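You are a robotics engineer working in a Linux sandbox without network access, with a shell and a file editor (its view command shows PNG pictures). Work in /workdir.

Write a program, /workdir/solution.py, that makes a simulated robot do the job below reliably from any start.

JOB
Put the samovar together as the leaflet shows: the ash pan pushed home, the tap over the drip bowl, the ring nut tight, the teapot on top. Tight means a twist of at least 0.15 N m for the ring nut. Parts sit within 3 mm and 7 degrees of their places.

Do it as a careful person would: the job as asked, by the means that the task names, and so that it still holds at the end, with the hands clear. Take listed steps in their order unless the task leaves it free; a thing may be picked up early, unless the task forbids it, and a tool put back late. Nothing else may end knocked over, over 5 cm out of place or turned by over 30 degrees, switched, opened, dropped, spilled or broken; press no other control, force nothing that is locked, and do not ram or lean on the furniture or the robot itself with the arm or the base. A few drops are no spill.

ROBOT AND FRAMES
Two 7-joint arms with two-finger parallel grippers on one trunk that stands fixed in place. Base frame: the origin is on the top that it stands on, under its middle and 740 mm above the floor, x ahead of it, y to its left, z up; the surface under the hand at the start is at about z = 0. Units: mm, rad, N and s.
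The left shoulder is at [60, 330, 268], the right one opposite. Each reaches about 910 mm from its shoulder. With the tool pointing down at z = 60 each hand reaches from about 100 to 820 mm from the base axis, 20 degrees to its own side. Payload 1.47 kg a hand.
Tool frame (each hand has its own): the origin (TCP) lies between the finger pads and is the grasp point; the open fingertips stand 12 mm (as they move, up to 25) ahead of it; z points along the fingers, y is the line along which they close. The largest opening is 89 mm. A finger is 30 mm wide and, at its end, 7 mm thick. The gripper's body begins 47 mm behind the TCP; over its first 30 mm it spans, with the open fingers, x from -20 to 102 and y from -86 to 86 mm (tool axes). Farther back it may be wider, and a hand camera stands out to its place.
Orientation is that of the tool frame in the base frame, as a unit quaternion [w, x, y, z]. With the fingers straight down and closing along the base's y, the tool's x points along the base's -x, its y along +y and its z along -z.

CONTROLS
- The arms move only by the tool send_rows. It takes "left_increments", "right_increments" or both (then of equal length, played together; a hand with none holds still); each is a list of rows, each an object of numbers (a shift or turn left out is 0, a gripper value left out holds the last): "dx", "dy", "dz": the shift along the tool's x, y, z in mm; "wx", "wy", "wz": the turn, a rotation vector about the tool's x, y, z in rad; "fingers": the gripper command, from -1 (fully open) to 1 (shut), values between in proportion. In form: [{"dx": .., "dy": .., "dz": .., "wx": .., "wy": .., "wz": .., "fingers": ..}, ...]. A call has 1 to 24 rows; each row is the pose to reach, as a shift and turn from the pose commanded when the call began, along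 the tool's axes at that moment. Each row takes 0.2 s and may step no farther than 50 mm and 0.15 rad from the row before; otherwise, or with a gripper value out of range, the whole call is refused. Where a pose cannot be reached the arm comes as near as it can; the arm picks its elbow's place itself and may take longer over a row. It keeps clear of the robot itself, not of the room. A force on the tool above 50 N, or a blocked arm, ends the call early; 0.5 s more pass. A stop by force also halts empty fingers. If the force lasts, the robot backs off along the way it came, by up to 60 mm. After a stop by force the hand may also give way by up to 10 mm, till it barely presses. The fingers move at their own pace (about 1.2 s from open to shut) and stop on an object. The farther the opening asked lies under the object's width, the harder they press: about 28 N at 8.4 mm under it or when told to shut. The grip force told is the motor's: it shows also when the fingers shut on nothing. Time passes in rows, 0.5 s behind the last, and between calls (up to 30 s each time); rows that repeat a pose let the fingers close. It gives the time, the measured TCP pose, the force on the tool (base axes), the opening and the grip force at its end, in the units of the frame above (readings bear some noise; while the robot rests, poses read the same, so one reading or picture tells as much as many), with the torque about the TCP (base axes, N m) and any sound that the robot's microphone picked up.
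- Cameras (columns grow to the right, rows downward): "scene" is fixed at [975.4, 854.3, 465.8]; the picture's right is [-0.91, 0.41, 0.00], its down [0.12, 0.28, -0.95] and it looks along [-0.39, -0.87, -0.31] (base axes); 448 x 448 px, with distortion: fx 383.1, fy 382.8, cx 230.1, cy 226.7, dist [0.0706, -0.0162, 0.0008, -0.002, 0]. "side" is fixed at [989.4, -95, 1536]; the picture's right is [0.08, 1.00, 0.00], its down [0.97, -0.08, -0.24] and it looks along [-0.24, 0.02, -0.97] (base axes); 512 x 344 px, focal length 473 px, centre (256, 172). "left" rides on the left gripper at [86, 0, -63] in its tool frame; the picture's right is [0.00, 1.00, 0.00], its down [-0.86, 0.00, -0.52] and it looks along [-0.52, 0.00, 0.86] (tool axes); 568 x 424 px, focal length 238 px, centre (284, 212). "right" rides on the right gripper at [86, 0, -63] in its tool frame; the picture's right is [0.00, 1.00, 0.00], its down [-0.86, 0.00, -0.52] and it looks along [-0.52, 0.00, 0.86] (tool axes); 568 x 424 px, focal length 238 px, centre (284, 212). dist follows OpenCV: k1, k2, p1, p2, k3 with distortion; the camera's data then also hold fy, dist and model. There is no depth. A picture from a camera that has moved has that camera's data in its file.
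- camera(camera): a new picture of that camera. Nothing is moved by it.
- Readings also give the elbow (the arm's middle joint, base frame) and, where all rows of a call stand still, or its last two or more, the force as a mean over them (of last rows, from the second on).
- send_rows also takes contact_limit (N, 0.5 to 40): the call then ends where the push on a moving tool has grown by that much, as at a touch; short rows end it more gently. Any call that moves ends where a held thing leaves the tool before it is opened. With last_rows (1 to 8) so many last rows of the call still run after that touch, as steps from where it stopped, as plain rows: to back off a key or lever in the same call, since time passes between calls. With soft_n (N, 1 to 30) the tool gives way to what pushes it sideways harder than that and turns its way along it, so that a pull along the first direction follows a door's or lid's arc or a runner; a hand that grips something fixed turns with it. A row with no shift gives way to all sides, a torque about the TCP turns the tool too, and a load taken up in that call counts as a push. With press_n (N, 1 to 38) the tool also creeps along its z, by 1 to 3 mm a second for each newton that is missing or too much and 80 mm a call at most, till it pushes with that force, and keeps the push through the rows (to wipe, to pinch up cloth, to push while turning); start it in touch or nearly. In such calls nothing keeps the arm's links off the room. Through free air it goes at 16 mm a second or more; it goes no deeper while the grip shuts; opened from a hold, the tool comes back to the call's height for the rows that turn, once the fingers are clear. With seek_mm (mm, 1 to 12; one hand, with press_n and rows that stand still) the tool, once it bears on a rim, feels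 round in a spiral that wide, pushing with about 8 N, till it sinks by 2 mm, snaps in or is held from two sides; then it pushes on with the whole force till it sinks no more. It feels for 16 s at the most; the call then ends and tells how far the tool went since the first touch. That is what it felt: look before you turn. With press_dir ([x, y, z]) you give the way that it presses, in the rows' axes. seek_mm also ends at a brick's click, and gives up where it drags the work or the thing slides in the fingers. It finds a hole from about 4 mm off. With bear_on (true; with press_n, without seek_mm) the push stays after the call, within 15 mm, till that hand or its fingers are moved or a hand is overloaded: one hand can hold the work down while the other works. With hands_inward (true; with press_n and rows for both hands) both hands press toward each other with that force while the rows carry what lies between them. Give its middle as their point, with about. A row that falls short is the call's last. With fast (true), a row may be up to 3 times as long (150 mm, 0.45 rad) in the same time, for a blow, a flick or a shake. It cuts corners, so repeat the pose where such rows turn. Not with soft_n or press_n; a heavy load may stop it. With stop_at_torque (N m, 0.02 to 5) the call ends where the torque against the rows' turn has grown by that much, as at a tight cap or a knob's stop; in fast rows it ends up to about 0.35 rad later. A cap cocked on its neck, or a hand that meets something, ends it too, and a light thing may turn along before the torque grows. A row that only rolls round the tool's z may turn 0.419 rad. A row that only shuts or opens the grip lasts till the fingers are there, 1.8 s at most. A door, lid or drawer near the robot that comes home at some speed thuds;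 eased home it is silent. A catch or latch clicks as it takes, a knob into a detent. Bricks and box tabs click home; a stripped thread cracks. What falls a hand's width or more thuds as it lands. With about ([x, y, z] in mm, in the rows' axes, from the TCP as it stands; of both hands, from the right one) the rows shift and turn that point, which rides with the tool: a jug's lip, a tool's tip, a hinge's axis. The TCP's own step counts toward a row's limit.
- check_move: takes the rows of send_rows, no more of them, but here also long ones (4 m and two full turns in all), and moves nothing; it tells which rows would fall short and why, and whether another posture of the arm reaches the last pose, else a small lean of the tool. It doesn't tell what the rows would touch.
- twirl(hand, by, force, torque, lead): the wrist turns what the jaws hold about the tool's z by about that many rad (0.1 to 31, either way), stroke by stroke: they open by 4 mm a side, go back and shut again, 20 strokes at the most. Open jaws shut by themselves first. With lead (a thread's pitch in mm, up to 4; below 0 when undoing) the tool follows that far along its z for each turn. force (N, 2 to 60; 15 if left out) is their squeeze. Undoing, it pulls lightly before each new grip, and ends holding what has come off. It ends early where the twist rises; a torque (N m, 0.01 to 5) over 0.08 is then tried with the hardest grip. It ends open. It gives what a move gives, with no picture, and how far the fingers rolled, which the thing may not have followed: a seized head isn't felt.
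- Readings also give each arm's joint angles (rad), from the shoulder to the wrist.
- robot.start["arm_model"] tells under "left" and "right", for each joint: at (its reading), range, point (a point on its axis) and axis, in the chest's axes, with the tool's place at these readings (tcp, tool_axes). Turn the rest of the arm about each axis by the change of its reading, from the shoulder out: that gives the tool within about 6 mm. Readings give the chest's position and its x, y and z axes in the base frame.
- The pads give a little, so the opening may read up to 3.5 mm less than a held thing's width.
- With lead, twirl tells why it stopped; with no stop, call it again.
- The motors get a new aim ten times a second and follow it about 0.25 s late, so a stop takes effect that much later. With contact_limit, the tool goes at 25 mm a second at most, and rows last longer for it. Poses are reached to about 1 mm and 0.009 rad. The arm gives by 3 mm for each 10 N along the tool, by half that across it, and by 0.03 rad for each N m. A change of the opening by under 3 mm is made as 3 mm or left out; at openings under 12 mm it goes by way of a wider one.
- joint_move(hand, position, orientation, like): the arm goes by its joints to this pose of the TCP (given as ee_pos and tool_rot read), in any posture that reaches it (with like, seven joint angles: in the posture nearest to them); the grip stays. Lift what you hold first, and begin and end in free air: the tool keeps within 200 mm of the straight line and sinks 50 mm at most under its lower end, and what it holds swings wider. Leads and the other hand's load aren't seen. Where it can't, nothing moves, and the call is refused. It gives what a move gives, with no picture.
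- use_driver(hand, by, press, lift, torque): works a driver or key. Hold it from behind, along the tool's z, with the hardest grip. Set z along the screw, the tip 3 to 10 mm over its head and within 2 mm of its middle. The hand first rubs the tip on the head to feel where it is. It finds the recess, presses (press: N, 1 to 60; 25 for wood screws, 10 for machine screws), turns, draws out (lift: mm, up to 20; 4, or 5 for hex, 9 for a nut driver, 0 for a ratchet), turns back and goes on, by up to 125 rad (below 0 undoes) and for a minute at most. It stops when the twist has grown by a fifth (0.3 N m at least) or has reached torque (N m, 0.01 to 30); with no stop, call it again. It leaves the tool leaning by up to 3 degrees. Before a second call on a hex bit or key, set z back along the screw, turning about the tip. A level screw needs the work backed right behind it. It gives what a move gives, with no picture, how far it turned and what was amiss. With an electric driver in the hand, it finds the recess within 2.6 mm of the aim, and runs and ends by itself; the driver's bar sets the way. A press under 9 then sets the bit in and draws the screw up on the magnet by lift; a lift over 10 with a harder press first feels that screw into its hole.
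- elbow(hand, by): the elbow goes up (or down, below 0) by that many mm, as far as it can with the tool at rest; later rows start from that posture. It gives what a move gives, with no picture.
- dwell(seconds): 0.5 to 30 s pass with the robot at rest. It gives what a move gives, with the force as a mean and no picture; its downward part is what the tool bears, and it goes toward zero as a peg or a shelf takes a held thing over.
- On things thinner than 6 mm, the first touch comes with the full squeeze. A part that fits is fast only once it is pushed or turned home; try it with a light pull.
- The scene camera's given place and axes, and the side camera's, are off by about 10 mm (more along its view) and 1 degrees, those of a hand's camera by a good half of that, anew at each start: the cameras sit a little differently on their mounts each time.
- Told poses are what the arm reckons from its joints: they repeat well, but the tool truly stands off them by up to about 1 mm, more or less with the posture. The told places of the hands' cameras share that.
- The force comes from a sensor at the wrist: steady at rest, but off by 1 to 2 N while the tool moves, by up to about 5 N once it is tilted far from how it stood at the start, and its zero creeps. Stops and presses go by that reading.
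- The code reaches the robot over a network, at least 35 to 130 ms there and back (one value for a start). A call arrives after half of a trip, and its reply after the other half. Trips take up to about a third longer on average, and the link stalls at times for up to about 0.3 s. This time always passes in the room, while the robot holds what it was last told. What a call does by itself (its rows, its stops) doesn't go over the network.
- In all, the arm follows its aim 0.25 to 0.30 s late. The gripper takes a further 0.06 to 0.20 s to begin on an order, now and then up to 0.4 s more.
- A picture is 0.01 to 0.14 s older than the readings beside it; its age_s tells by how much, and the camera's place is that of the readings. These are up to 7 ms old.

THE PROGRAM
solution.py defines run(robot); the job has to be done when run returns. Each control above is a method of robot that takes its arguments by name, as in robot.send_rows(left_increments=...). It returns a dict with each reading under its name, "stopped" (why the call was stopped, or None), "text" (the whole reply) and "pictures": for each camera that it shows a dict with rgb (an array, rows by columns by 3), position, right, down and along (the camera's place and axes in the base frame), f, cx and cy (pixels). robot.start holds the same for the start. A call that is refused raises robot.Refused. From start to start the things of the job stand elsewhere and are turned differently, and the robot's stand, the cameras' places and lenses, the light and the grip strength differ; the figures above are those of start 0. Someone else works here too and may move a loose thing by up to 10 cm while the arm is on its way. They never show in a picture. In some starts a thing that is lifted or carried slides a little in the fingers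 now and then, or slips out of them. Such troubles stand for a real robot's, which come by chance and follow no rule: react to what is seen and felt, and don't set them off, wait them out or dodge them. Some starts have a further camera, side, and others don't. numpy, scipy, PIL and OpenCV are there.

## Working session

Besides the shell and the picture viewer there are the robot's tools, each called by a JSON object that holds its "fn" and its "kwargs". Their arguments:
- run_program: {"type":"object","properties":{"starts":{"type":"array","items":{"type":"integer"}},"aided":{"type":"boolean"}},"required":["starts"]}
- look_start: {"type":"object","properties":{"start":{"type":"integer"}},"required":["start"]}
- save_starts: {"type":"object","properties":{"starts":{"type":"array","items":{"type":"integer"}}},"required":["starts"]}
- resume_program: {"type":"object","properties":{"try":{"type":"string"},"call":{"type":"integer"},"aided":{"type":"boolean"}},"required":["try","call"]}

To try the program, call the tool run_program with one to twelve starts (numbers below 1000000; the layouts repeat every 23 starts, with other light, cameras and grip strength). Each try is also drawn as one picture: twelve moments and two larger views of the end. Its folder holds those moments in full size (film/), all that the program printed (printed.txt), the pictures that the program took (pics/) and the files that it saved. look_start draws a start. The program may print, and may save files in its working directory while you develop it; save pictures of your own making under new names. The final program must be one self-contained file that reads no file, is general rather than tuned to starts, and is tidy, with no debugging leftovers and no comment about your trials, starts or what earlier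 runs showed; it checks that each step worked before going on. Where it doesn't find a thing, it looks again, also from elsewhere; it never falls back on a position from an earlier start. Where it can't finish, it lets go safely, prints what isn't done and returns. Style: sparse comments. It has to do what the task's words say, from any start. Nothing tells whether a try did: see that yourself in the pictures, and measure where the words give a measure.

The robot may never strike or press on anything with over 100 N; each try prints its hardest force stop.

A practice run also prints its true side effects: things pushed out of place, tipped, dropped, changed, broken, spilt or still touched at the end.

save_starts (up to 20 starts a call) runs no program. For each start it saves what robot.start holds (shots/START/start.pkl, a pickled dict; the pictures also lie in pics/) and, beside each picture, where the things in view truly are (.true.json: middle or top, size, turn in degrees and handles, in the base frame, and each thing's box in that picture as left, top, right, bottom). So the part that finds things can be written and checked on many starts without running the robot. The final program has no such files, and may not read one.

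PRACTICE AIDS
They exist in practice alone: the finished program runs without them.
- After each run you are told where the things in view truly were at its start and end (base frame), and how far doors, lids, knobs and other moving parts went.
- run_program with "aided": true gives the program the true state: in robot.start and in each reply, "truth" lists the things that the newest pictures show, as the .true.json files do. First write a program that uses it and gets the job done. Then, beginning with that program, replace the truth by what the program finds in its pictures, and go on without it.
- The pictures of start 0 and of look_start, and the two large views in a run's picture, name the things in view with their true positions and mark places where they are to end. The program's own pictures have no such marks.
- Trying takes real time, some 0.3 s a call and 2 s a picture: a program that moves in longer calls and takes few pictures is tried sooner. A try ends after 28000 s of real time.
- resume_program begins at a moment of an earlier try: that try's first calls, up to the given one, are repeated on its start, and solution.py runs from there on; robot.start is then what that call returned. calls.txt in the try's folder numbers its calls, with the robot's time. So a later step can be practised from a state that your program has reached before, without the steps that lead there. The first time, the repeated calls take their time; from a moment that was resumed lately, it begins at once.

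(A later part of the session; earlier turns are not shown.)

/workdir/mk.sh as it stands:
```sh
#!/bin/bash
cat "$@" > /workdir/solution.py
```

View /workdir/v/a.png

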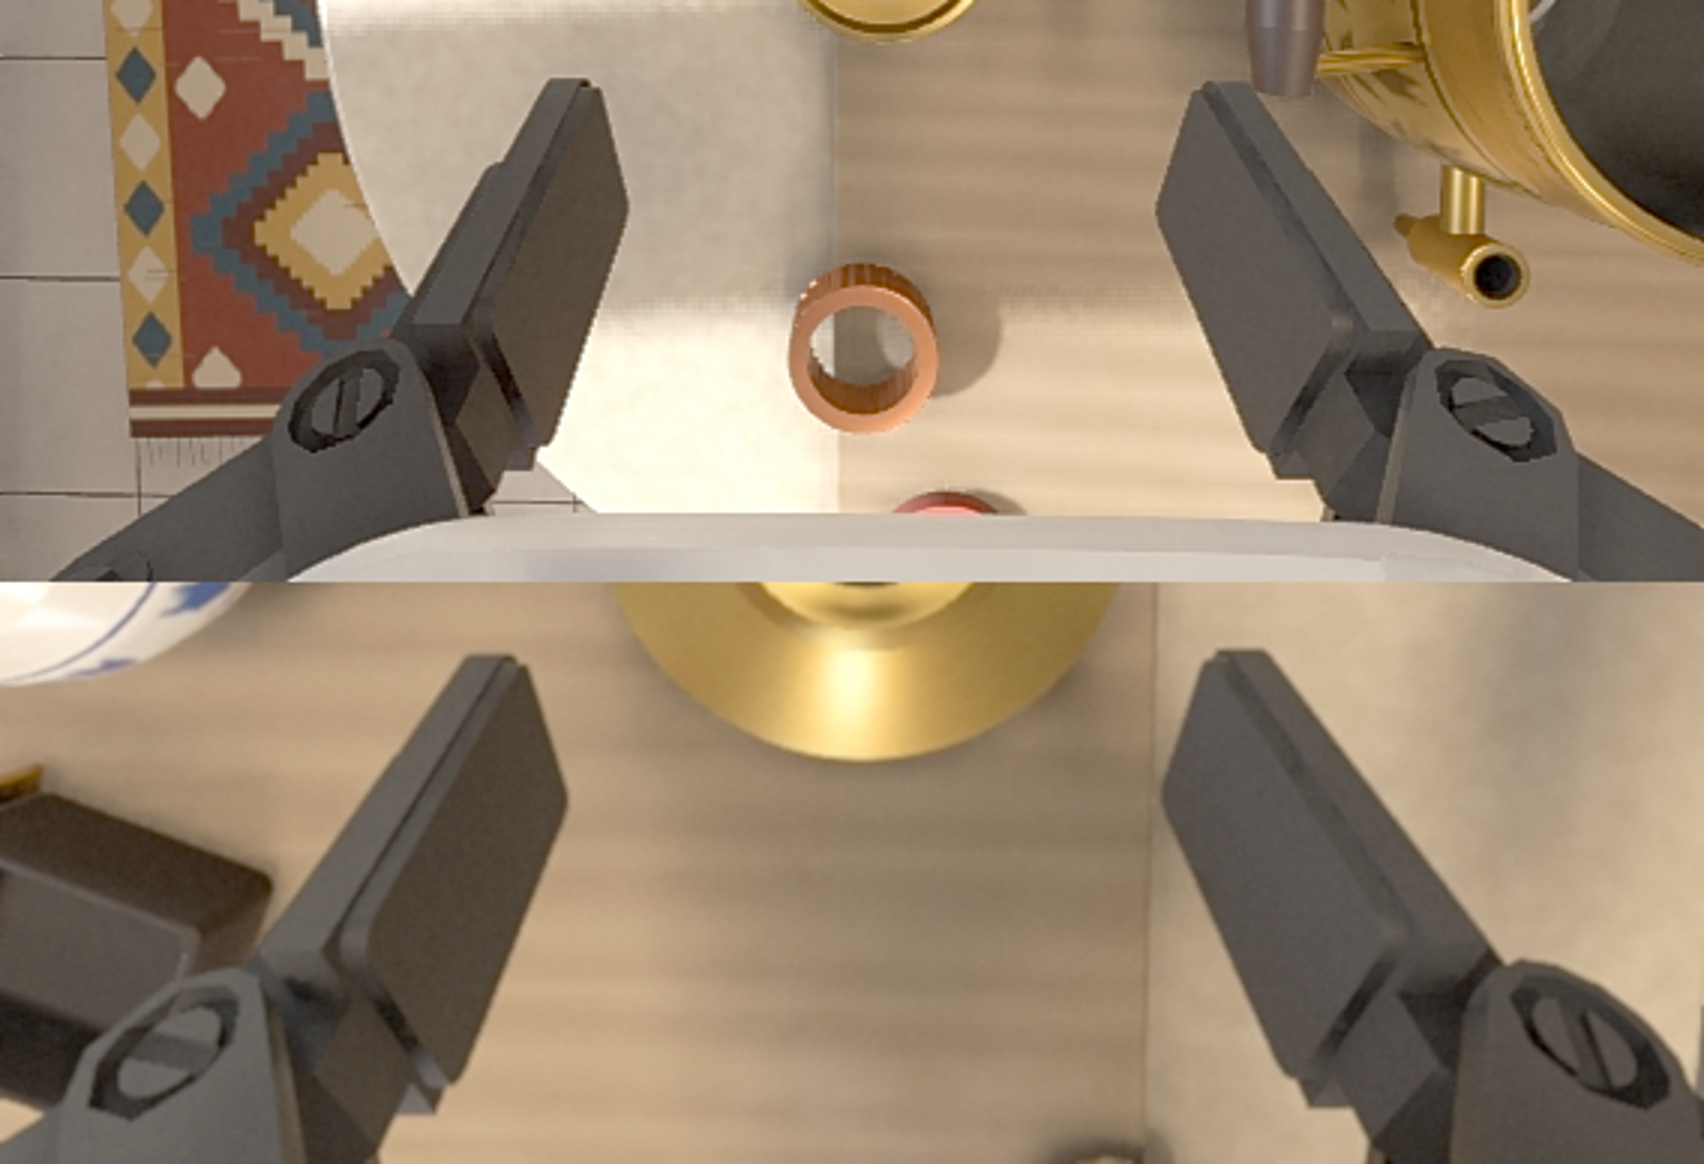

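```bash
cd /workdir; mkdir -p src; cat > src/a_kin.py <<'EOF'
"""Assemble the samovar in the leaflet's order.

Parts are found by fitting their outlines to hand-camera pictures, grips and
paths are chosen with a model of the arms and the table, and each part is
lowered by feel and checked before the next one is taken.
"""
import cv2
import numpy as np
from scipy.optimize import least_squares
from scipy.spatial.transform import Rotation

HANDS = ('left', 'right')
UP = np.array([0., 0., 1.])
rad = np.radians
norm = np.linalg.norm


# ---------------------------------------------------------------- frames

def frame(p=(0, 0, 0), R=None):
    T = np.eye(4)
    T[:3, 3] = p
    if R is not None:
        T[:3, :3] = R
    return T


def turn(v):
    return Rotation.from_rotvec(v).as_matrix()


def turn_of(R):
    return Rotation.from_matrix(R).as_rotvec()


def about_z(a):
    return turn([0, 0, a])


def about_y(a):
    return turn([0, a, 0])


def inv(T):
    return frame(-T[:3, :3].T @ T[:3, 3], T[:3, :3].T)


def apply(T, p):
    return np.asarray(p, float) @ T[:3, :3].T + T[:3, 3]


def shifted(T, d):
    T = np.array(T)
    T[..., :3, 3] += d
    return T


def unit(v):
    return v / np.maximum(norm(v, axis=-1, keepdims=True), 1e-9)


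def wrap(a):
    return (a + np.pi) % (2 * np.pi) - np.pi


def yaw_of(T):
    return np.arctan2(T[1, 0] - T[0, 1], T[0, 0] + T[1, 1])


def tilt_of(T):
    return np.arccos(np.clip(T[2, 2], -1, 1))


def upright(p, yaw=0.):
    return frame(p, about_z(yaw))


def hand_axes(heading, pitch):
    """Tool axes with the camera toward `heading` and the fingers leaning that way by `pitch`."""
    return about_z(heading) @ about_y(-pitch) @ np.diag([1., -1., -1.])


def between(A, B, t):
    return frame(A[:3, 3] + t * (B[:3, 3] - A[:3, 3]), A[:3, :3] @ turn(t * turn_of(A[:3, :3].T @ B[:3, :3])))


# ---------------------------------------------------------------- arms

class Arm:
    """Batched kinematics of one arm."""

    def __init__(self, model, chest):
        self.limits = np.array(model['range'])
        self.origin = np.array(model['at'])
        self.axis = unit(np.array(model['axis']) @ chest[:3, :3].T)
        self.point = apply(chest, model['point'])
        u, _, v = np.linalg.svd(np.array(model['tool_axes']).T)
        self.tool = chest @ frame(model['tcp'], u @ v)
        self.cross = np.array([np.cross(np.eye(3), a) for a in self.axis])
        self.shoulder = self.point[0]
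        self.sense = np.sign(self.axis[0, 2])
        self.straight = self.links(np.zeros((1, 7)))[0]

    def links(self, q):
        d = q - self.origin
        M = np.zeros(d.shape + (4, 4))
        M[..., :3, :3] = (np.eye(3) + np.sin(d)[..., None, None] * self.cross
                          + (1 - np.cos(d))[..., None, None] * (self.cross @ self.cross))
        M[..., :3, 3] = self.point - np.einsum('njab,jb->nja', M[..., :3, :3], self.point)
        M[..., 3, 3] = 1
        for j in range(1, 7):
            M[:, j] = M[:, j - 1] @ M[:, j]
        return M

    def pose(self, q):
        return self.links(np.atleast_2d(q))[:, 6] @ self.tool

    def solve(self, T, seed=None):
        """Elbow-up joint angles for the poses T, and whether each pose is reached."""
        T = np.asarray(T).reshape(-1, 4, 4)
        if seed is None:
            w = T[:, :3, 3] - 247 * T[:, :3, 2] - self.shoulder
            q = np.tile([0., 0.2, 0., 1.6, 0., 1.2, 0.], (len(T), 1))
            q[:, 0] = self.sense * np.arctan2(w[:, 1], w[:, 0])
            D = self.pose(q)[:, :3, :3].transpose(0, 2, 1) @ T[:, :3, :3]
            q[:, 6] = self.sense * np.arctan2(D[:, 1, 0] - D[:, 0, 1], D[:, 0, 0] + D[:, 1, 1])
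        else:
            q = np.array(np.broadcast_to(seed, (len(T), 7)), float)
        ease = np.diag([0, 0, 2., 0, .25, 0, 0])
        for _ in range(22):
            M = self.links(q)
            now = M[:, 6] @ self.tool
            a = np.einsum('njab,jb->nja', M[..., :3, :3], self.axis)
            p = np.einsum('njab,jb->nja', M[..., :3, :3], self.point) + M[..., :3, 3]
            J = np.concatenate([np.cross(a, now[:, None, :3, 3] - p), 200 * a], 2)
            e = np.c_[T[:, :3, 3] - now[:, :3, 3], 200 * turn_of(T[:, :3, :3] @ now[:, :3, :3].transpose(0, 2, 1))]
            miss = norm(e, axis=1)
            H = J @ J.transpose(0, 2, 1) + ease + (.2 + 15 * miss)[:, None, None] * np.eye(7)
            step = np.linalg.solve(H, J @ e[..., None] - (q @ ease)[..., None])[..., 0]
            q += step / np.maximum(1, abs(step).max(1, keepdims=True) / .5)
            q[:, :6] = np.clip(q[:, :6], self.limits[:6, 0] + .05, self.limits[:6, 1] - .05)
            q[:, 3] = np.maximum(q[:, 3], .5)
        q[:, 6] = wrap(q[:, 6])
        return q, (miss < 1) & (abs(q[:, 6]) < self.limits[6, 1] - .08)
EOF
cat > t.py <<'EOF'
exec(open('src/a_kin.py').read())
import pickle,time
np.set_printoptions(precision=2,suppress=True,linewidth=150)
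S=pickle.load(open('shots/0/start.pkl','rb'))
for h in HANDS:
    A=Arm(S['arm_model'][h],frame(S['chest position']))
    for p in ([560,-75,400],[756,-412,18],[808,73,23],[700,-173,350],[400,0,30]):
        d=np.array(p)-A.shoulder; hd=np.arctan2(d[1],d[0])
        T=[frame(p,hand_axes(hd,rad(t))) for t in (0,15,30,45,60,75,90)]
        t=time.time();q,ok=A.solve(T)
        print(h,p,ok*1,q[:,3],q[:,5],q[:,6].round(1))
    T=[frame([600,-100,100],hand_axes(a,rad(t))) for t in range(-30,80,10) for a in np.linspace(0,6.28,48)]
    t=time.time();q,ok=A.solve(T);print(time.time()-t,len(T),ok.mean(),abs(q[ok]).max(0))
EOF
python3 t.py
```

```text
left [560, -75, 400] [0 1 1 1 1 1 1] [0.5  1.04 1.53 1.85 2.08 2.2  2.22] [ 1.91  1.4   0.91  0.46  0.   -0.45 -0.89] [-0. -0. -0. -0. -0.  0.  0.]
left [756, -412, 18] [0 0 0 0 0 0 0] [0.5 0.5 0.5 0.5 0.5 0.5 0.5] [ 0.84  0.68  0.51  0.32  0.14 -0.05 -0.21] [0. 0. 0. 0. 0. 0. 0.]
left [808, 73, 23] [0 0 1 1 1 1 1] [0.5  0.5  1.14 1.36 1.39 1.26 0.86] [ 1.25  1.02  0.37 -0.09 -0.49 -0.8  -0.97] [-0. -0. -0. -0.  0.  0.  0.]
left [700, -173, 350] [0 0 0 1 1 1 1] [0.5  0.5  0.5  1.   1.34 1.46 1.42] [ 1.54  1.37  1.17  0.62  0.12 -0.31 -0.68] [-0. -0. -0. -0. -0.  0.  0.]
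left [400, 0, 30] [1 1 1 1 1 0 0] [2.23 2.46 2.62 2.69 2.64 2.5  2.34] [ 0.56  0.14 -0.34 -0.85 -1.33 -1.61 -1.61] [-0. -0.  0. -0. -0. -0. -0.]
0.06371831893920898 528 0.5890151515151515 [1.41 1.3  0.68 2.01 2.11 1.59 2.97]
right [560, -75, 400] [1 1 1 1 1 1 1] [1.04 1.52 1.87 2.15 2.36 2.5  2.52] [ 1.72  1.27  0.86  0.44 -0.01 -0.48 -0.96] [ 0.  0.  0.  0.  0. -0. -0.]
right [756, -412, 18] [1 1 1 1 1 1 1] [0.95 1.44 1.7  1.84 1.84 1.72 1.47] [ 1.09  0.56  0.09 -0.35 -0.75 -1.09 -1.33] [0. 0. 0. 0. 0. 0. 0.]
right [808, 73, 23] [0 0 0 1 1 1 0] [0.5  0.5  0.5  0.83 0.93 0.65 0.5 ] [ 1.15  0.95  0.69  0.17 -0.24 -0.48 -0.6 ] [ 0.  0.  0.  0. -0. -0. -0.]
right [700, -173, 350] [0 1 1 1 1 1 1] [0.5  1.17 1.6  1.9  2.1  2.19 2.17] [ 1.84  1.26  0.78  0.33 -0.12 -0.58 -0.99] [ 0.  0.  0.  0.  0. -0.  0.]
right [400, 0, 30] [1 1 1 1 1 0 0] [2.23 2.46 2.62 2.69 2.64 2.5  2.34] [ 0.56  0.14 -0.34 -0.85 -1.33 -1.61 -1.61] [0. 0. 0. 0. 0. 0. 0.]
0.06217050552368164 528 0.8522727272727273 [1.29 1.28 0.71 2.4  2.41 1.97 2.97]
```

```bash
cd /workdir; cat > dev.py <<'EOF'
import pickle,time
np.set_printoptions(precision=2,suppress=True,linewidth=170)
CAMP=np.array([86.4,0,-63.1]); CAMR=np.array([[0,-0.8557,-0.5175],[1,0,0],[0,-0.5175,0.8557]])
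def q2R(q): return Rotation.from_quat([q[1],q[2],q[3],q[0]]).as_matrix()
def R2q(R):
    q=Rotation.from_matrix(R).as_quat(); return [float(q[3]),float(q[0]),float(q[1]),float(q[2])]
LOG=[]
class Dev:
    def __init__(s,robot):
        s.r=robot; s.last=robot.start
        s.arm={h:Arm(robot.start['arm_model'][h],frame(robot.start['chest position'])) for h in HANDS}
        s.cmd={h:s.pose(h) for h in HANDS}; s.T={t['name']:t for t in robot.start.get('truth',[])}
    def pose(s,h): return frame(s.last[h+'_ee_pos'],q2R(s.last[h+'_tool_rot']))
    def q(s,h): return np.array(s.last[h+'_joint angles'])
    def take(s,r):
        s.last=r
        for t in r.get('truth') or []: s.T[t['name']]=t
        return r
    def jm(s,h,T,verbose=False):
        q,ok=s.arm[h].solve(T)
        if not ok[0]: print('no ik',T[:3,3],q[0]); return False
        t0=s.last['time_s'];r0=time.time();q0=s.q(h)
        try: s.take(s.r.joint_move(hand=h,position=[float(x) for x in T[:3,3]],orientation=R2q(T[:3,:3]),like=[float(x) for x in q[0]]))
        except s.r.Refused as e: print('refused',e); return False
        s.cmd[h]=T
        if verbose or s.last['stopped']: print('jm',h,'dq',abs(q[0]-q0).max().round(2),'t',round(s.last['time_s']-t0,1),'real',round(time.time()-r0,1),'qerr',s.q(h)-q[0],'perr',s.pose(h)[:3,3]-T[:3,3],s.last['stopped'])
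        return True
    def move(s,h,T,fingers=None,step=40,**kw):
        T0=s.cmd[h]; n=max(1,int(np.ceil(max(norm(T[:3,3]-T0[:3,3])/step,norm(turn_of(T0[:3,:3].T@T[:3,:3]))/.13))));k=0
        while k<n:
            m=min(24,n-k);rows=[]
            for i in range(1,m+1):
                Ti=between(T0,T,(k+i)/n);D=inv(s.cmd[h])@Ti
                row=dict(zip(('dx','dy','dz','wx','wy','wz'),map(float,(*D[:3,3],*turn_of(D[:3,:3])))))
                if fingers is not None: row['fingers']=fingers
                rows.append(row)
            s.take(s.r.send_rows(**{h+'_increments':rows},**kw)); s.cmd[h]=Ti;k+=m
            if s.last['stopped']: print('STOP',s.last['stopped']); s.cmd[h]=s.pose(h); break
        return s.last
    def grip(s,h,w):
        s.take(s.r.send_rows(**{h+'_increments':[dict(fingers=float(np.clip(1-2*w/88.7,-1,1)))]}))
    def snap(s,h,tag):
        r=s.r.camera(camera=h)
        for t in r.get('truth') or []: s.T[t['name']]=t
        LOG.append(dict(tag=tag,hand=h,pic=dict(r['pictures'][h]),last={k:v for k,v in s.last.items() if k not in('pictures','truth')},truth=r.get('truth')))
        pickle.dump(LOG,open('log.pkl','wb'))
    def hop(s,h,T,z=330,verbose=False):
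        if not s.arm[h].solve(T)[1][0]: print('skip',T[:3,3]); return False
        C=s.cmd[h]
        if C[2,3]<z: s.jm(h,shifted(C,[0,0,z-C[2,3]]),verbose)
        if T[2,3]<z: s.jm(h,shifted(T,[0,0,z-T[2,3]]),verbose)
        return s.jm(h,T,verbose)
def look(target,dist,heading,pitch):
    R=hand_axes(rad(heading),rad(pitch)); c=np.array(target,float)-dist*(R@CAMR[:,2])
    return frame(c-R@CAMP,R)
EOF
cat > e2.py <<'EOF'
def run(robot):
    b=Dev(robot); T=b.T; t0=time.time(); print('t0',t0)
    base=np.array(T['samovar base']['centre'])*[1,1,0]
    full=abs(base[1]+75)<2
    for h,c in(('left',base+[-60,270,12]),('right',base+[0,-290,12])):
        for hd,pt,d in ((0,30,400),(-80,15,380),(80,15,380),(150,0,430),(0,60,430),(-150,0,430),(0,0,400)):
            if b.jm(h,look(c,d,hd,pt),True): b.snap(h,'cal')
        b.jm(h,frame([380,330 if h=='left' else -330,420],hand_axes(0,0)))
    if not full: print('real',time.time()-t0); return
    def C(n): return T[n]['centre']
    for h,n,p,views,z in (
        ('left','small teapot',None,((0,30,170),(150,-20,230),(0,60,190)),170),
        ('left','tank lid',None,((0,30,150),(150,-20,210)),170),
        ('left','teapot lid',None,((-15,35,140),(150,-22,170)),170),
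        ('left','tea infuser',None,((-15,45,140),(145,-22,170)),170),
        ('left','drip bowl',None,((-10,40,140),(150,-22,170)),170),
        ('left','ash pan',None,((-25,35,150),(130,-22,190)),170),
        ('left','base',[560,-40,45],((90,-22,220),(100,-10,190)),200),
        ('left','chimney',[560,-75,245],((100,-30,160),(-40,35,150)),400)):
        for hd,pt,d in views:
            if b.hop(h,look(p or C(n),d,hd,pt),z): b.snap(h,n)
    b.hop('left',frame([380,330,420],hand_axes(0,0)),400)
    for h,n,p,views,z in (
        ('right','tank',[490,-290,100],((0,30,230),),250),
        ('right','tank',[560,-290,70],((-110,-22,230),),250),
        ('right','samovar crown',None,((-20,30,150),(-120,-20,190)),250),
        ('right','ring nut',None,((-5,35,140),(-150,-22,170)),200),
        ('right','sealing ring',None,((10,35,140),(-150,-22,170)),200),
        ('right','tap key',None,((-10,35,140),(-160,-22,160),(-100,-15,150)),200),
        ('right','base',[620,-75,30],((-20,25,230),(-90,-20,260)),330)):
        for hd,pt,d in views:
            if b.hop(h,look(p or C(n),d,hd,pt),z): b.snap(h,n)
    b.hop('right',frame([400,-100,430],hand_axes(rad(90),0)),430)
    for hd in (90,0):
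      b.jm('right',frame([400,-100,430],hand_axes(rad(hd),0)))
      b.jm('left',look([400,-100,480],330,90,-57))
      for w in (89,30):
        b.grip('right',w); b.snap('left','gripper')
    b.snap('scene','arms'); b.snap('side','arms')
    print('real',time.time()-t0)
EOF
./mk.sh src/a_kin.py dev.py e2.py
```

```text
(no output)
```

{"fn": "run_program", "kwargs": {"starts": [0,7,12,21], "aided": true}}

```text
start 0: the program ran to its end; ended at 210 s after 153 calls; force stops 1, the hardest at 68 N; side effects: none; picture: runs/005_start0/film.png
truly, at the start (base frame, mm): samovar base middle [592.0, -75.0, 140.0], turned 90.0 degrees; ash pan middle [595.0, 86.0, 29.0], turned 90.0 degrees; drip bowl middle [730.0, 218.0, 28.0], turned -70.0 degrees; sealing ring middle [747.0, -180.0, 16.0], turned 61.0 degrees; samovar tank middle [513.0, -290.0, 71.0], turned 90.0 degrees; tap key middle [705.0, -465.0, 38.0], turned -162.0 degrees; tank lid middle [433.0, 291.0, 27.0], turned 81.0 degrees; samovar crown middle [511.0, -458.0, 32.0], turned 16.0 degrees; small teapot middle [432.0, 124.0, 45.0], turned -89.0 degrees; tea infuser middle [735.0, 129.0, 35.0], turned 125.0 degrees; teapot lid middle [621.0, 184.0, 34.0], turned -75.0 degrees; ring nut middle [756.0, -412.0, 18.0], turned -93.0 degrees; turkish delight box middle [286.0, 210.0, 11.0], turned -174.0 degrees; samovar leaflet middle [284.0, -315.0, 133.0], turned 95.0 degrees; dried mint box middle [280.0, 310.0, 9.0], turned 175.0 degrees; fruit leather pack middle [155.0, 230.0, 9.0], turned 172.0 degrees
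truly, at the end (base frame, mm): samovar base middle [593.0, -75.0, 140.0], turned 90.0 degrees; ash pan middle [595.0, 86.0, 29.0], turned 90.0 degrees; drip bowl middle [730.0, 218.0, 28.0], turned -70.0 degrees; sealing ring middle [747.0, -180.0, 16.0], turned 61.0 degrees; samovar tank middle [527.0, -289.0, 71.0], turned 102.0 degrees; tap key middle [713.0, -506.0, 19.0], turned -167.0 degrees; tank lid middle [433.0, 291.0, 27.0], turned 82.0 degrees; samovar crown middle [511.0, -458.0, 32.0], turned 16.0 degrees; small teapot middle [432.0, 124.0, 45.0], turned -89.0 degrees; tea infuser middle [735.0, 129.0, 35.0], turned 125.0 degrees; teapot lid middle [621.0, 184.0, 34.0], turned -75.0 degrees; ring nut middle [756.0, -412.0, 18.0], turned -93.0 degrees; samovar leaflet middle [277.0, -314.0, 133.0], turned 94.0 degrees
t0 1798449862.454561
jm left dq 3.06 t 4.2 real 10.1 qerr [-0.03 -0.    0.03  0.    0.01 -0.   -0.02] perr [0.05 0.2  0.12] None
jm left dq 1.75 t 2.8 real 6.5 qerr [ 0.04  0.   -0.04 -0.   -0.    0.    0.  ] perr [ 0.09 -0.32 -0.27] None
jm left dq 3.02 t 4.2 real 10.1 qerr [ 0.03  0.   -0.03 -0.   -0.    0.    0.  ] perr [ 0.19 -0.58  0.13] None
jm left dq 1.02 t 2.1 real 5.2 qerr [-0.02 -0.    0.02  0.    0.   -0.   -0.  ] perr [-0.21 -0.46 -0.25] None
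no ik [336.05 195.   282.31] [ 0.73 -1.32  0.08  3.11 -0.96  0.74  1.32]
jm left dq 4.9 t 6.3 real 15.1 qerr [ 0.02 -0.   -0.01  0.   -0.01  0.    0.  ] perr [-0.21  0.06 -0.35] None
jm left dq 2.32 t 3.4 real 8.2 qerr [ 0.    0.   -0.01 -0.01  0.01  0.01 -0.  ] perr [0.5  0.5  0.32] None
jm right dq 2.27 t 3.2 real 8.5 qerr [ 0.01  0.   -0.01 -0.   -0.01  0.    0.01] perr [ 0.15 -0.1  -0.18] None
jm right dq 1.56 t 2.7 real 5.9 qerr [ 0.    0.   -0.01 -0.    0.    0.   -0.  ] perr [0.49 0.28 0.43] None
jm right dq 3.01 t 4.1 real 9.8 qerr [-0.08  0.    0.09 -0.   -0.02 -0.    0.01] perr [ 0.09 -0.28 -0.07] None
jm right dq 0.98 t 1.9 real 4.6 qerr [-0.01 -0.    0.01  0.    0.   -0.   -0.  ] perr [-0.61  0.34 -0.25] None
no ik [ 396.05 -365.    282.31] [-0.06 -1.24  0.05  3.11  0.49  0.13 -0.47]
jm right dq 4.92 t 6.3 real 14.8 qerr [-0.07 -0.    0.06  0.    0.01 -0.   -0.01] perr [-0.11  0.06  0.45] None
jm right dq 2.41 t 3.6 real 8.0 qerr [-0.01  0.    0.02 -0.01 -0.01  0.    0.  ] perr [ 0.7  -0.3   0.52] None
skip [365.84 162.19 159.49]
skip [392.77 291.    79.12]
no ik [ 711.54 -514.29  330.  ] [-0.41  0.96  0.15  0.5   0.15  1.82  1.47]
jm right dq 0.39 t 1.3 real 4.4 qerr [-0.02 -0.06  0.03 -0.11  0.05  0.13 -0.08] perr [12.22  4.69 70.23] stopped (right hand): the force on the tool passed its limit at 68 N (the readings are from after the stop); the commanded pose is now the measured one
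real 539.2392709255219

start 7: the program ran to its end; ended at 52 s after 28 calls; force stops 0; side effects: none; picture: runs/005_start7/film.png
truly, at the start (base frame, mm): samovar base middle [593.0, -125.0, 140.0], turned 90.0 degrees; ash pan middle [595.0, 37.0, 29.0], turned 90.0 degrees; drip bowl middle [755.0, 29.0, 24.0], turned -117.0 degrees; sealing ring middle [749.0, -219.0, 15.0], turned 51.0 degrees; samovar tank middle [513.0, -340.0, 71.0], turned 90.0 degrees; tap key middle [468.0, -188.0, 38.0], turned -144.0 degrees; tank lid middle [546.0, 274.0, 27.0], turned -159.0 degrees; samovar crown middle [479.0, -527.0, 32.0], turned 30.0 degrees; small teapot middle [480.0, 61.0, 45.0], turned 90.0 degrees; tea infuser middle [707.0, 135.0, 35.0], turned 18.0 degrees; teapot lid middle [676.0, 292.0, 34.0], turned -163.0 degrees; ring nut middle [686.0, -469.0, 21.0], turned 176.0 degrees; turkish delight box middle [286.0, 160.0, 11.0], turned -174.0 degrees; dried mint box middle [280.0, 260.0, 9.0], turned 175.0 degrees; fruit leather pack middle [155.0, 180.0, 9.0], turned 172.0 degrees; samovar leaflet middle [253.0, -379.0, 133.0], turned 80.0 degrees
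truly, at the end (base frame, mm): samovar base middle [593.0, -125.0, 140.0], turned 90.0 degrees; ash pan middle [595.0, 37.0, 29.0], turned 90.0 degrees; drip bowl middle [755.0, 29.0, 24.0], turned -117.0 degrees; sealing ring middle [749.0, -219.0, 15.0], turned 51.0 degrees; samovar tank middle [513.0, -340.0, 71.0], turned 90.0 degrees; tap key middle [468.0, -188.0, 38.0], turned -144.0 degrees; tank lid middle [546.0, 274.0, 27.0], turned -159.0 degrees; samovar crown middle [479.0, -527.0, 32.0], turned 30.0 degrees; small teapot middle [480.0, 61.0, 45.0], turned 90.0 degrees; tea infuser middle [707.0, 135.0, 35.0], turned 18.0 degrees; teapot lid middle [676.0, 292.0, 34.0], turned -163.0 degrees; ring nut middle [686.0, -469.0, 21.0], turned 176.0 degrees; samovar leaflet middle [253.0, -379.0, 133.0], turned 80.0 degrees; dried mint box middle [280.0, 260.0, 9.0], turned 175.0 degrees
t0 1798449858.922318
jm left dq 3.09 t 4.3 real 10.6 qerr [-0.   -0.    0.    0.01 -0.   -0.01 -0.  ] perr [-0.15  0.3  -0.38] None
jm left dq 1.83 t 2.9 real 7.1 qerr [ 0.06  0.   -0.06 -0.    0.    0.   -0.01] perr [ 0.59  0.58 -0.17] None
jm left dq 3.02 t 4.3 real 10.4 qerr [ 0.12  0.   -0.13  0.    0.01 -0.   -0.01] perr [ 0.09 -0.28 -0.27] None
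jm left dq 1.08 t 2.1 real 5.1 qerr [ 0.02 -0.   -0.02  0.   -0.01 -0.01  0.01] perr [ 0.09  0.34 -0.25] None
jm left dq 1.33 t 2.4 real 5.9 qerr [-0.03 -0.    0.02  0.    0.02 -0.02 -0.01] perr [-0.45 -0.4   0.19] None
jm left dq 3.6 t 5.0 real 11.9 qerr [ 0.03  0.   -0.03 -0.   -0.    0.    0.  ] perr [-0.41  0.36  0.05] None
jm left dq 2.3 t 3.6 real 8.2 qerr [ 0.01  0.   -0.02 -0.    0.01 -0.   -0.01] perr [ 0.3   0.5  -0.28] None
jm right dq 2.15 t 3.2 real 8.5 qerr [ 0.02  0.   -0.02 -0.   -0.01  0.    0.01] perr [ 0.25 -0.6   0.02] None
jm right dq 1.65 t 2.8 real 6.5 qerr [-0.06 -0.    0.07 -0.   -0.01  0.    0.01] perr [-0.41  0.08  0.33] None
jm right dq 3.02 t 4.3 real 10.0 qerr [-0.02 -0.    0.02  0.   -0.   -0.    0.  ] perr [-0.11  0.32  0.03] None
jm right dq 1.0 t 2.0 real 4.9 qerr [ 0.01  0.   -0.   -0.   -0.   -0.    0.  ] perr [ 0.19 -0.16 -0.15] None
no ik [ 397.05 -415.    282.31] [-0.13 -1.1  -0.05  3.11  0.89  0.15 -1.  ]
jm right dq 4.92 t 6.4 real 14.6 qerr [-0.07 -0.    0.06  0.    0.01 -0.   -0.01] perr [-0.21 -0.04 -0.45] None
jm right dq 2.39 t 3.6 real 7.9 qerr [-0.02  0.01  0.06 -0.01 -0.05  0.01  0.02] perr [0.6  0.7  0.32] None
real 141.89063477516174

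start 12: the program ran to its end; ended at 49 s after 26 calls; force stops 0; side effects: none; picture: runs/005_start12/film.png
truly, at the start (base frame, mm): samovar base middle [542.0, -125.0, 140.0], turned 90.0 degrees; ash pan middle [545.0, 36.0, 29.0], turned 90.0 degrees; drip bowl middle [685.0, -39.0, 28.0], turned -176.0 degrees; sealing ring middle [629.0, -536.0, 16.0], turned 147.0 degrees; samovar tank middle [463.0, -340.0, 71.0], turned 90.0 degrees; tap key middle [678.0, -141.0, 38.0], turned -6.0 degrees; tank lid middle [400.0, 257.0, 27.0], turned -132.0 degrees; samovar crown middle [530.0, -551.0, 32.0], turned 83.0 degrees; small teapot middle [384.0, 91.0, 45.0], turned 176.0 degrees; tea infuser middle [603.0, 190.0, 35.0], turned 138.0 degrees; teapot lid middle [668.0, 290.0, 34.0], turned -149.0 degrees; ring nut middle [677.0, -296.0, 21.0], turned 6.0 degrees; turkish delight box middle [236.0, 160.0, 11.0], turned -174.0 degrees; dried mint box middle [230.0, 260.0, 9.0], turned 175.0 degrees; samovar leaflet middle [236.0, -348.0, 133.0], turned 85.0 degrees; fruit leather pack middle [105.0, 180.0, 9.0], turned 172.0 degrees
truly, at the end (base frame, mm): samovar base middle [542.0, -125.0, 140.0], turned 90.0 degrees; ash pan middle [545.0, 36.0, 29.0], turned 90.0 degrees; drip bowl middle [685.0, -39.0, 28.0], turned -176.0 degrees; sealing ring middle [629.0, -536.0, 16.0], turned 147.0 degrees; samovar tank middle [463.0, -340.0, 71.0], turned 90.0 degrees; tap key middle [678.0, -141.0, 38.0], turned -6.0 degrees; tank lid middle [400.0, 257.0, 27.0], turned -132.0 degrees; samovar crown middle [530.0, -551.0, 32.0], turned 83.0 degrees; small teapot middle [384.0, 91.0, 45.0], turned 176.0 degrees; tea infuser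 middle [603.0, 190.0, 35.0], turned 138.0 degrees; teapot lid middle [668.0, 290.0, 34.0], turned -149.0 degrees; ring nut middle [677.0, -296.0, 21.0], turned 6.0 degrees; samovar leaflet middle [236.0, -348.0, 133.0], turned 85.0 degrees; dried mint box middle [230.0, 260.0, 9.0], turned 175.0 degrees
t0 1798449862.1337075
jm left dq 3.16 t 4.3 real 10.4 qerr [-0.02  0.    0.01 -0.    0.01 -0.   -0.01] perr [-0.15  0.1   0.02] None
jm left dq 1.84 t 3.0 real 7.0 qerr [ 0.02 -0.   -0.02  0.   -0.01 -0.    0.01] perr [-0.41  0.08 -0.37] None
jm left dq 3.02 t 4.3 real 10.2 qerr [-0.14  0.    0.14 -0.    0.   -0.   -0.01] perr [ 0.09 -0.08 -0.27] None
no ik [364.11 213.06 316.85] [ 0.37 -0.52  0.    2.27 -0.    1.39  2.99]
jm left dq 1.09 t 2.2 real 5.4 qerr [-0.05 -0.01  0.04  0.01  0.03 -0.04 -0.02] perr [-0.15 -0.2   0.39] None
jm left dq 3.6 t 4.9 real 11.6 qerr [ 0.02  0.   -0.02 -0.   -0.01 -0.    0.  ] perr [ 0.49  0.06 -0.25] None
jm left dq 2.25 t 3.5 real 8.6 qerr [ 0.03  0.   -0.03  0.    0.01  0.   -0.  ] perr [ 0.1  -0.3  -0.28] None
jm right dq 2.08 t 3.1 real 8.3 qerr [ 0.01  0.   -0.01  0.   -0.01 -0.    0.01] perr [-0.15 -0.2  -0.08] None
jm right dq 1.67 t 2.8 real 6.3 qerr [-0.05 -0.    0.05 -0.    0.   -0.   -0.  ] perr [-0.01  0.08  0.53] None
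jm right dq 3.03 t 4.3 real 9.9 qerr [-0.03  0.    0.03 -0.   -0.    0.   -0.  ] perr [-0.11  0.02 -0.07] None
jm right dq 0.98 t 2.1 real 4.7 qerr [ 0. -0.  0.  0. -0. -0.  0.] perr [-0.41  0.04 -0.15] None
no ik [ 346.05 -415.    282.31] [-0.67 -1.6   0.18  3.11  1.03  0.81 -1.06]
jm right dq 4.88 t 6.3 real 15.2 qerr [-0.03  0.    0.02  0.    0.01 -0.   -0.01] perr [ 0.29  0.36 -0.35] None
jm right dq 2.35 t 3.6 real 8.1 qerr [-0.    0.01  0.   -0.01 -0.    0.01  0.  ] perr [ 0.1   0.6  -0.58] None
real 134.87361693382263

start 21: the program ran to its end; ended at 45 s after 24 calls; force stops 0; side effects: none; picture: runs/005_start21/film.png
truly, at the start (base frame, mm): samovar base middle [646.0, -173.0, 140.0], turned 90.0 degrees; ash pan middle [662.0, 8.0, 29.0], turned 143.0 degrees; drip bowl middle [782.0, 206.0, 28.0], turned 137.0 degrees; sealing ring middle [772.0, -307.0, 16.0], turned 156.0 degrees; samovar tank middle [568.0, -388.0, 71.0], turned 90.0 degrees; tap key middle [791.0, -389.0, 38.0], turned 83.0 degrees; tank lid middle [514.0, 228.0, 27.0], turned -74.0 degrees; samovar crown middle [576.0, -564.0, 32.0], turned 123.0 degrees; small teapot middle [532.0, 12.0, 45.0], turned 90.0 degrees; tea infuser middle [664.0, 149.0, 35.0], turned -163.0 degrees; teapot lid middle [790.0, 15.0, 34.0], turned -44.0 degrees; ring nut middle [718.0, -499.0, 21.0], turned 159.0 degrees; samovar leaflet middle [294.0, -431.0, 133.0], turned 92.0 degrees; turkish delight box middle [336.0, 110.0, 11.0], turned -174.0 degrees; dried mint box middle [330.0, 210.0, 9.0], turned 175.0 degrees; fruit leather pack middle [205.0, 130.0, 9.0], turned 172.0 degrees
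truly, at the end (base frame, mm): samovar base middle [646.0, -173.0, 140.0], turned 90.0 degrees; ash pan middle [662.0, 8.0, 29.0], turned 143.0 degrees; drip bowl middle [782.0, 206.0, 28.0], turned 137.0 degrees; sealing ring middle [772.0, -307.0, 16.0], turned 156.0 degrees; samovar tank middle [568.0, -388.0, 71.0], turned 90.0 degrees; tap key middle [791.0, -389.0, 38.0], turned 83.0 degrees; tank lid middle [514.0, 228.0, 27.0], turned -74.0 degrees; samovar crown middle [576.0, -564.0, 32.0], turned 123.0 degrees; small teapot middle [532.0, 12.0, 45.0], turned 90.0 degrees; tea infuser middle [664.0, 149.0, 35.0], turned -163.0 degrees; teapot lid middle [790.0, 15.0, 34.0], turned -44.0 degrees; ring nut middle [718.0, -499.0, 21.0], turned 159.0 degrees; samovar leaflet middle [294.0, -431.0, 133.0], turned 92.0 degrees; dried mint box middle [330.0, 210.0, 9.0], turned 175.0 degrees
t0 1798449862.5056539
jm left dq 3.22 t 4.4 real 10.7 qerr [-0.04 -0.    0.04  0.    0.01 -0.   -0.01] perr [ 0.05  0.1  -0.18] None
jm left dq 1.81 t 2.9 real 6.8 qerr [-0.   -0.    0.01  0.   -0.   -0.   -0.  ] perr [-0.51  0.28  0.13] None
jm left dq 2.96 t 4.2 real 9.9 qerr [ 0.03 -0.   -0.04  0.01  0.01 -0.01 -0.  ] perr [-0.41  0.42  0.43] None
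no ik [468.11 165.06 316.85] [ 0.38 -0.13  0.    1.93 -0.    1.34  3.  ]
jm left dq 1.37 t 2.4 real 6.1 qerr [-0.04 -0.01  0.03  0.01  0.01 -0.02 -0.01] perr [-0.65  0.1  -0.51] None
jm left dq 3.81 t 5.1 real 12.0 qerr [ 0.02  0.   -0.02 -0.    0.    0.    0.  ] perr [ 0.39 -0.04  0.45] None
no ik [706.6   97.   291.18] [ 0.35  0.98  0.    0.5  -0.    1.74  0.35]
jm right dq 2.13 t 3.1 real 7.8 qerr [ 0.1   0.   -0.1  -0.   -0.01  0.    0.01] perr [ 0.15 -0.3  -0.08] None
jm right dq 1.67 t 2.8 real 6.2 qerr [ 0.01  0.   -0.01 -0.    0.    0.   -0.  ] perr [-0.01 -0.12 -0.07] None
jm right dq 2.95 t 4.1 real 9.8 qerr [-0.03 -0.01  0.03  0.01 -0.02 -0.01  0.01] perr [-0.51  0.22 -0.27] None
jm right dq 1.07 t 2.1 real 4.9 qerr [-0.07 -0.    0.07 -0.    0.    0.   -0.  ] perr [-0.61 -0.16  0.35] None
jm right dq 1.55 t 2.6 real 6.4 qerr [ 0.   -0.   -0.01  0.   -0.02  0.    0.02] perr [-0.25  0.3  -0.71] None
jm right dq 3.4 t 4.7 real 11.3 qerr [-0.02 -0.    0.02  0.   -0.   -0.    0.  ] perr [ 0.39 -0.24 -0.05] None
no ik [ 766.6  -463.    291.18] [-0.19  1.03 -0.    0.5   0.    1.69 -0.19]
real 121.85129642486572
```

```bash
cd /workdir; ls runs; grep -h -e '^t0' -e '^real' runs/00[5-8]*/printed.txt; cat runs/005*/printed.txt | cut -c1-200
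```

```text
003_start0
004_start17
005_start0
005_start12
005_start21
005_start7
t0 1798449862.454561
real 539.2392709255219
t0 1798449862.1337075
real 134.87361693382263
t0 1798449862.5056539
real 121.85129642486572
t0 1798449858.922318
real 141.89063477516174
t0 1798449862.454561
jm left dq 3.06 t 4.2 real 10.1 qerr [-0.03 -0.    0.03  0.    0.01 -0.   -0.02] perr [0.05 0.2  0.12] None
jm left dq 1.75 t 2.8 real 6.5 qerr [ 0.04  0.   -0.04 -0.   -0.    0.    0.  ] perr [ 0.09 -0.32 -0.27] None
jm left dq 3.02 t 4.2 real 10.1 qerr [ 0.03  0.   -0.03 -0.   -0.    0.    0.  ] perr [ 0.19 -0.58  0.13] None
jm left dq 1.02 t 2.1 real 5.2 qerr [-0.02 -0.    0.02  0.    0.   -0.   -0.  ] perr [-0.21 -0.46 -0.25] None
no ik [336.05 195.   282.31] [ 0.73 -1.32  0.08  3.11 -0.96  0.74  1.32]
jm left dq 4.9 t 6.3 real 15.1 qerr [ 0.02 -0.   -0.01  0.   -0.01  0.    0.  ] perr [-0.21  0.06 -0.35] None
jm left dq 2.32 t 3.4 real 8.2 qerr [ 0.    0.   -0.01 -0.01  0.01  0.01 -0.  ] perr [0.5  0.5  0.32] None
jm right dq 2.27 t 3.2 real 8.5 qerr [ 0.01  0.   -0.01 -0.   -0.01  0.    0.01] perr [ 0.15 -0.1  -0.18] None
jm right dq 1.56 t 2.7 real 5.9 qerr [ 0.    0.   -0.01 -0.    0.    0.   -0.  ] perr [0.49 0.28 0.43] None
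jm right dq 3.01 t 4.1 real 9.8 qerr [-0.08  0.    0.09 -0.   -0.02 -0.    0.01] perr [ 0.09 -0.28 -0.07] None
jm right dq 0.98 t 1.9 real 4.6 qerr [-0.01 -0.    0.01  0.    0.   -0.   -0.  ] perr [-0.61  0.34 -0.25] None
no ik [ 396.05 -365.    282.31] [-0.06 -1.24  0.05  3.11  0.49  0.13 -0.47]
jm right dq 4.92 t 6.3 real 14.8 qerr [-0.07 -0.    0.06  0.    0.01 -0.   -0.01] perr [-0.11  0.06  0.45] None
jm right dq 2.41 t 3.6 real 8.0 qerr [-0.01  0.    0.02 -0.01 -0.01  0.    0.  ] perr [ 0.7  -0.3   0.52] None
skip [365.84 162.19 159.49]
skip [392.77 291.    79.12]
no ik [ 711.54 -514.29  330.  ] [-0.41  0.96  0.15  0.5   0.15  1.82  1.47]
jm right dq 0.39 t 1.3 real 4.4 qerr [-0.02 -0.06  0.03 -0.11  0.05  0.13 -0.08] perr [12.22  4.69 70.23] stopped (right hand): the force on the tool passed its limit at 68 N (the readings are from af
real 539.2392709255219
t0 1798449862.1337075
jm left dq 3.16 t 4.3 real 10.4 qerr [-0.02  0.    0.01 -0.    0.01 -0.   -0.01] perr [-0.15  0.1   0.02] None
jm left dq 1.84 t 3.0 real 7.0 qerr [ 0.02 -0.   -0.02  0.   -0.01 -0.    0.01] perr [-0.41  0.08 -0.37] None
jm left dq 3.02 t 4.3 real 10.2 qerr [-0.14  0.    0.14 -0.    0.   -0.   -0.01] perr [ 0.09 -0.08 -0.27] None
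no ik [364.11 213.06 316.85] [ 0.37 -0.52  0.    2.27 -0.    1.39  2.99]
jm left dq 1.09 t 2.2 real 5.4 qerr [-0.05 -0.01  0.04  0.01  0.03 -0.04 -0.02] perr [-0.15 -0.2   0.39] None
jm left dq 3.6 t 4.9 real 11.6 qerr [ 0.02  0.   -0.02 -0.   -0.01 -0.    0.  ] perr [ 0.49  0.06 -0.25] None
jm left dq 2.25 t 3.5 real 8.6 qerr [ 0.03  0.   -0.03  0.    0.01  0.   -0.  ] perr [ 0.1  -0.3  -0.28] None
jm right dq 2.08 t 3.1 real 8.3 qerr [ 0.01  0.   -0.01  0.   -0.01 -0.    0.01] perr [-0.15 -0.2  -0.08] None
jm right dq 1.67 t 2.8 real 6.3 qerr [-0.05 -0.    0.05 -0.    0.   -0.   -0.  ] perr [-0.01  0.08  0.53] None
jm right dq 3.03 t 4.3 real 9.9 qerr [-0.03  0.    0.03 -0.   -0.    0.   -0.  ] perr [-0.11  0.02 -0.07] None
jm right dq 0.98 t 2.1 real 4.7 qerr [ 0. -0.  0.  0. -0. -0.  0.] perr [-0.41  0.04 -0.15] None
no ik [ 346.05 -415.    282.31] [-0.67 -1.6   0.18  3.11  1.03  0.81 -1.06]
jm right dq 4.88 t 6.3 real 15.2 qerr [-0.03  0.    0.02  0.    0.01 -0.   -0.01] perr [ 0.29  0.36 -0.35] None
jm right dq 2.35 t 3.6 real 8.1 qerr [-0.    0.01  0.   -0.01 -0.    0.01  0.  ] perr [ 0.1   0.6  -0.58] None
real 134.87361693382263
t0 1798449862.5056539
jm left dq 3.22 t 4.4 real 10.7 qerr [-0.04 -0.    0.04  0.    0.01 -0.   -0.01] perr [ 0.05  0.1  -0.18] None
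jm left dq 1.81 t 2.9 real 6.8 qerr [-0.   -0.    0.01  0.   -0.   -0.   -0.  ] perr [-0.51  0.28  0.13] None
jm left dq 2.96 t 4.2 real 9.9 qerr [ 0.03 -0.   -0.04  0.01  0.01 -0.01 -0.  ] perr [-0.41  0.42  0.43] None
no ik [468.11 165.06 316.85] [ 0.38 -0.13  0.    1.93 -0.    1.34  3.  ]
jm left dq 1.37 t 2.4 real 6.1 qerr [-0.04 -0.01  0.03  0.01  0.01 -0.02 -0.01] perr [-0.65  0.1  -0.51] None
jm left dq 3.81 t 5.1 real 12.0 qerr [ 0.02  0.   -0.02 -0.    0.    0.    0.  ] perr [ 0.39 -0.04  0.45] None
no ik [706.6   97.   291.18] [ 0.35  0.98  0.    0.5  -0.    1.74  0.35]
jm right dq 2.13 t 3.1 real 7.8 qerr [ 0.1   0.   -0.1  -0.   -0.01  0.    0.01] perr [ 0.15 -0.3  -0.08] None
jm right dq 1.67 t 2.8 real 6.2 qerr [ 0.01  0.   -0.01 -0.    0.    0.   -0.  ] perr [-0.01 -0.12 -0.07] None
jm right dq 2.95 t 4.1 real 9.8 qerr [-0.03 -0.01  0.03  0.01 -0.02 -0.01  0.01] perr [-0.51  0.22 -0.27] None
jm right dq 1.07 t 2.1 real 4.9 qerr [-0.07 -0.    0.07 -0.    0.    0.   -0.  ] perr [-0.61 -0.16  0.35] None
jm right dq 1.55 t 2.6 real 6.4 qerr [ 0.   -0.   -0.01  0.   -0.02  0.    0.02] perr [-0.25  0.3  -0.71] None
jm right dq 3.4 t 4.7 real 11.3 qerr [-0.02 -0.    0.02  0.   -0.   -0.    0.  ] perr [ 0.39 -0.24 -0.05] None
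no ik [ 766.6  -463.    291.18] [-0.19  1.03 -0.    0.5   0.    1.69 -0.19]
real 121.85129642486572
t0 1798449858.922318
jm left dq 3.09 t 4.3 real 10.6 qerr [-0.   -0.    0.    0.01 -0.   -0.01 -0.  ] perr [-0.15  0.3  -0.38] None
jm left dq 1.83 t 2.9 real 7.1 qerr [ 0.06  0.   -0.06 -0.    0.    0.   -0.01] perr [ 0.59  0.58 -0.17] None
jm left dq 3.02 t 4.3 real 10.4 qerr [ 0.12  0.   -0.13  0.    0.01 -0.   -0.01] perr [ 0.09 -0.28 -0.27] None
jm left dq 1.08 t 2.1 real 5.1 qerr [ 0.02 -0.   -0.02  0.   -0.01 -0.01  0.01] perr [ 0.09  0.34 -0.25] None
jm left dq 1.33 t 2.4 real 5.9 qerr [-0.03 -0.    0.02  0.    0.02 -0.02 -0.01] perr [-0.45 -0.4   0.19] None
jm left dq 3.6 t 5.0 real 11.9 qerr [ 0.03  0.   -0.03 -0.   -0.    0.    0.  ] perr [-0.41  0.36  0.05] None
jm left dq 2.3 t 3.6 real 8.2 qerr [ 0.01  0.   -0.02 -0.    0.01 -0.   -0.01] perr [ 0.3   0.5  -0.28] None
jm right dq 2.15 t 3.2 real 8.5 qerr [ 0.02  0.   -0.02 -0.   -0.01  0.    0.01] perr [ 0.25 -0.6   0.02] None
jm right dq 1.65 t 2.8 real 6.5 qerr [-0.06 -0.    0.07 -0.   -0.01  0.    0.01] perr [-0.41  0.08  0.33] None
jm right dq 3.02 t 4.3 real 10.0 qerr [-0.02 -0.    0.02  0.   -0.   -0.    0.  ] perr [-0.11  0.32  0.03] None
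jm right dq 1.0 t 2.0 real 4.9 qerr [ 0.01  0.   -0.   -0.   -0.   -0.    0.  ] perr [ 0.19 -0.16 -0.15] None
no ik [ 397.05 -415.    282.31] [-0.13 -1.1  -0.05  3.11  0.89  0.15 -1.  ]
jm right dq 4.92 t 6.4 real 14.6 qerr [-0.07 -0.    0.06  0.    0.01 -0.   -0.01] perr [-0.21 -0.04 -0.45] None
jm right dq 2.39 t 3.6 real 7.9 qerr [-0.02  0.01  0.06 -0.01 -0.05  0.01  0.02] perr [0.6  0.7  0.32] None
real 141.89063477516174
```

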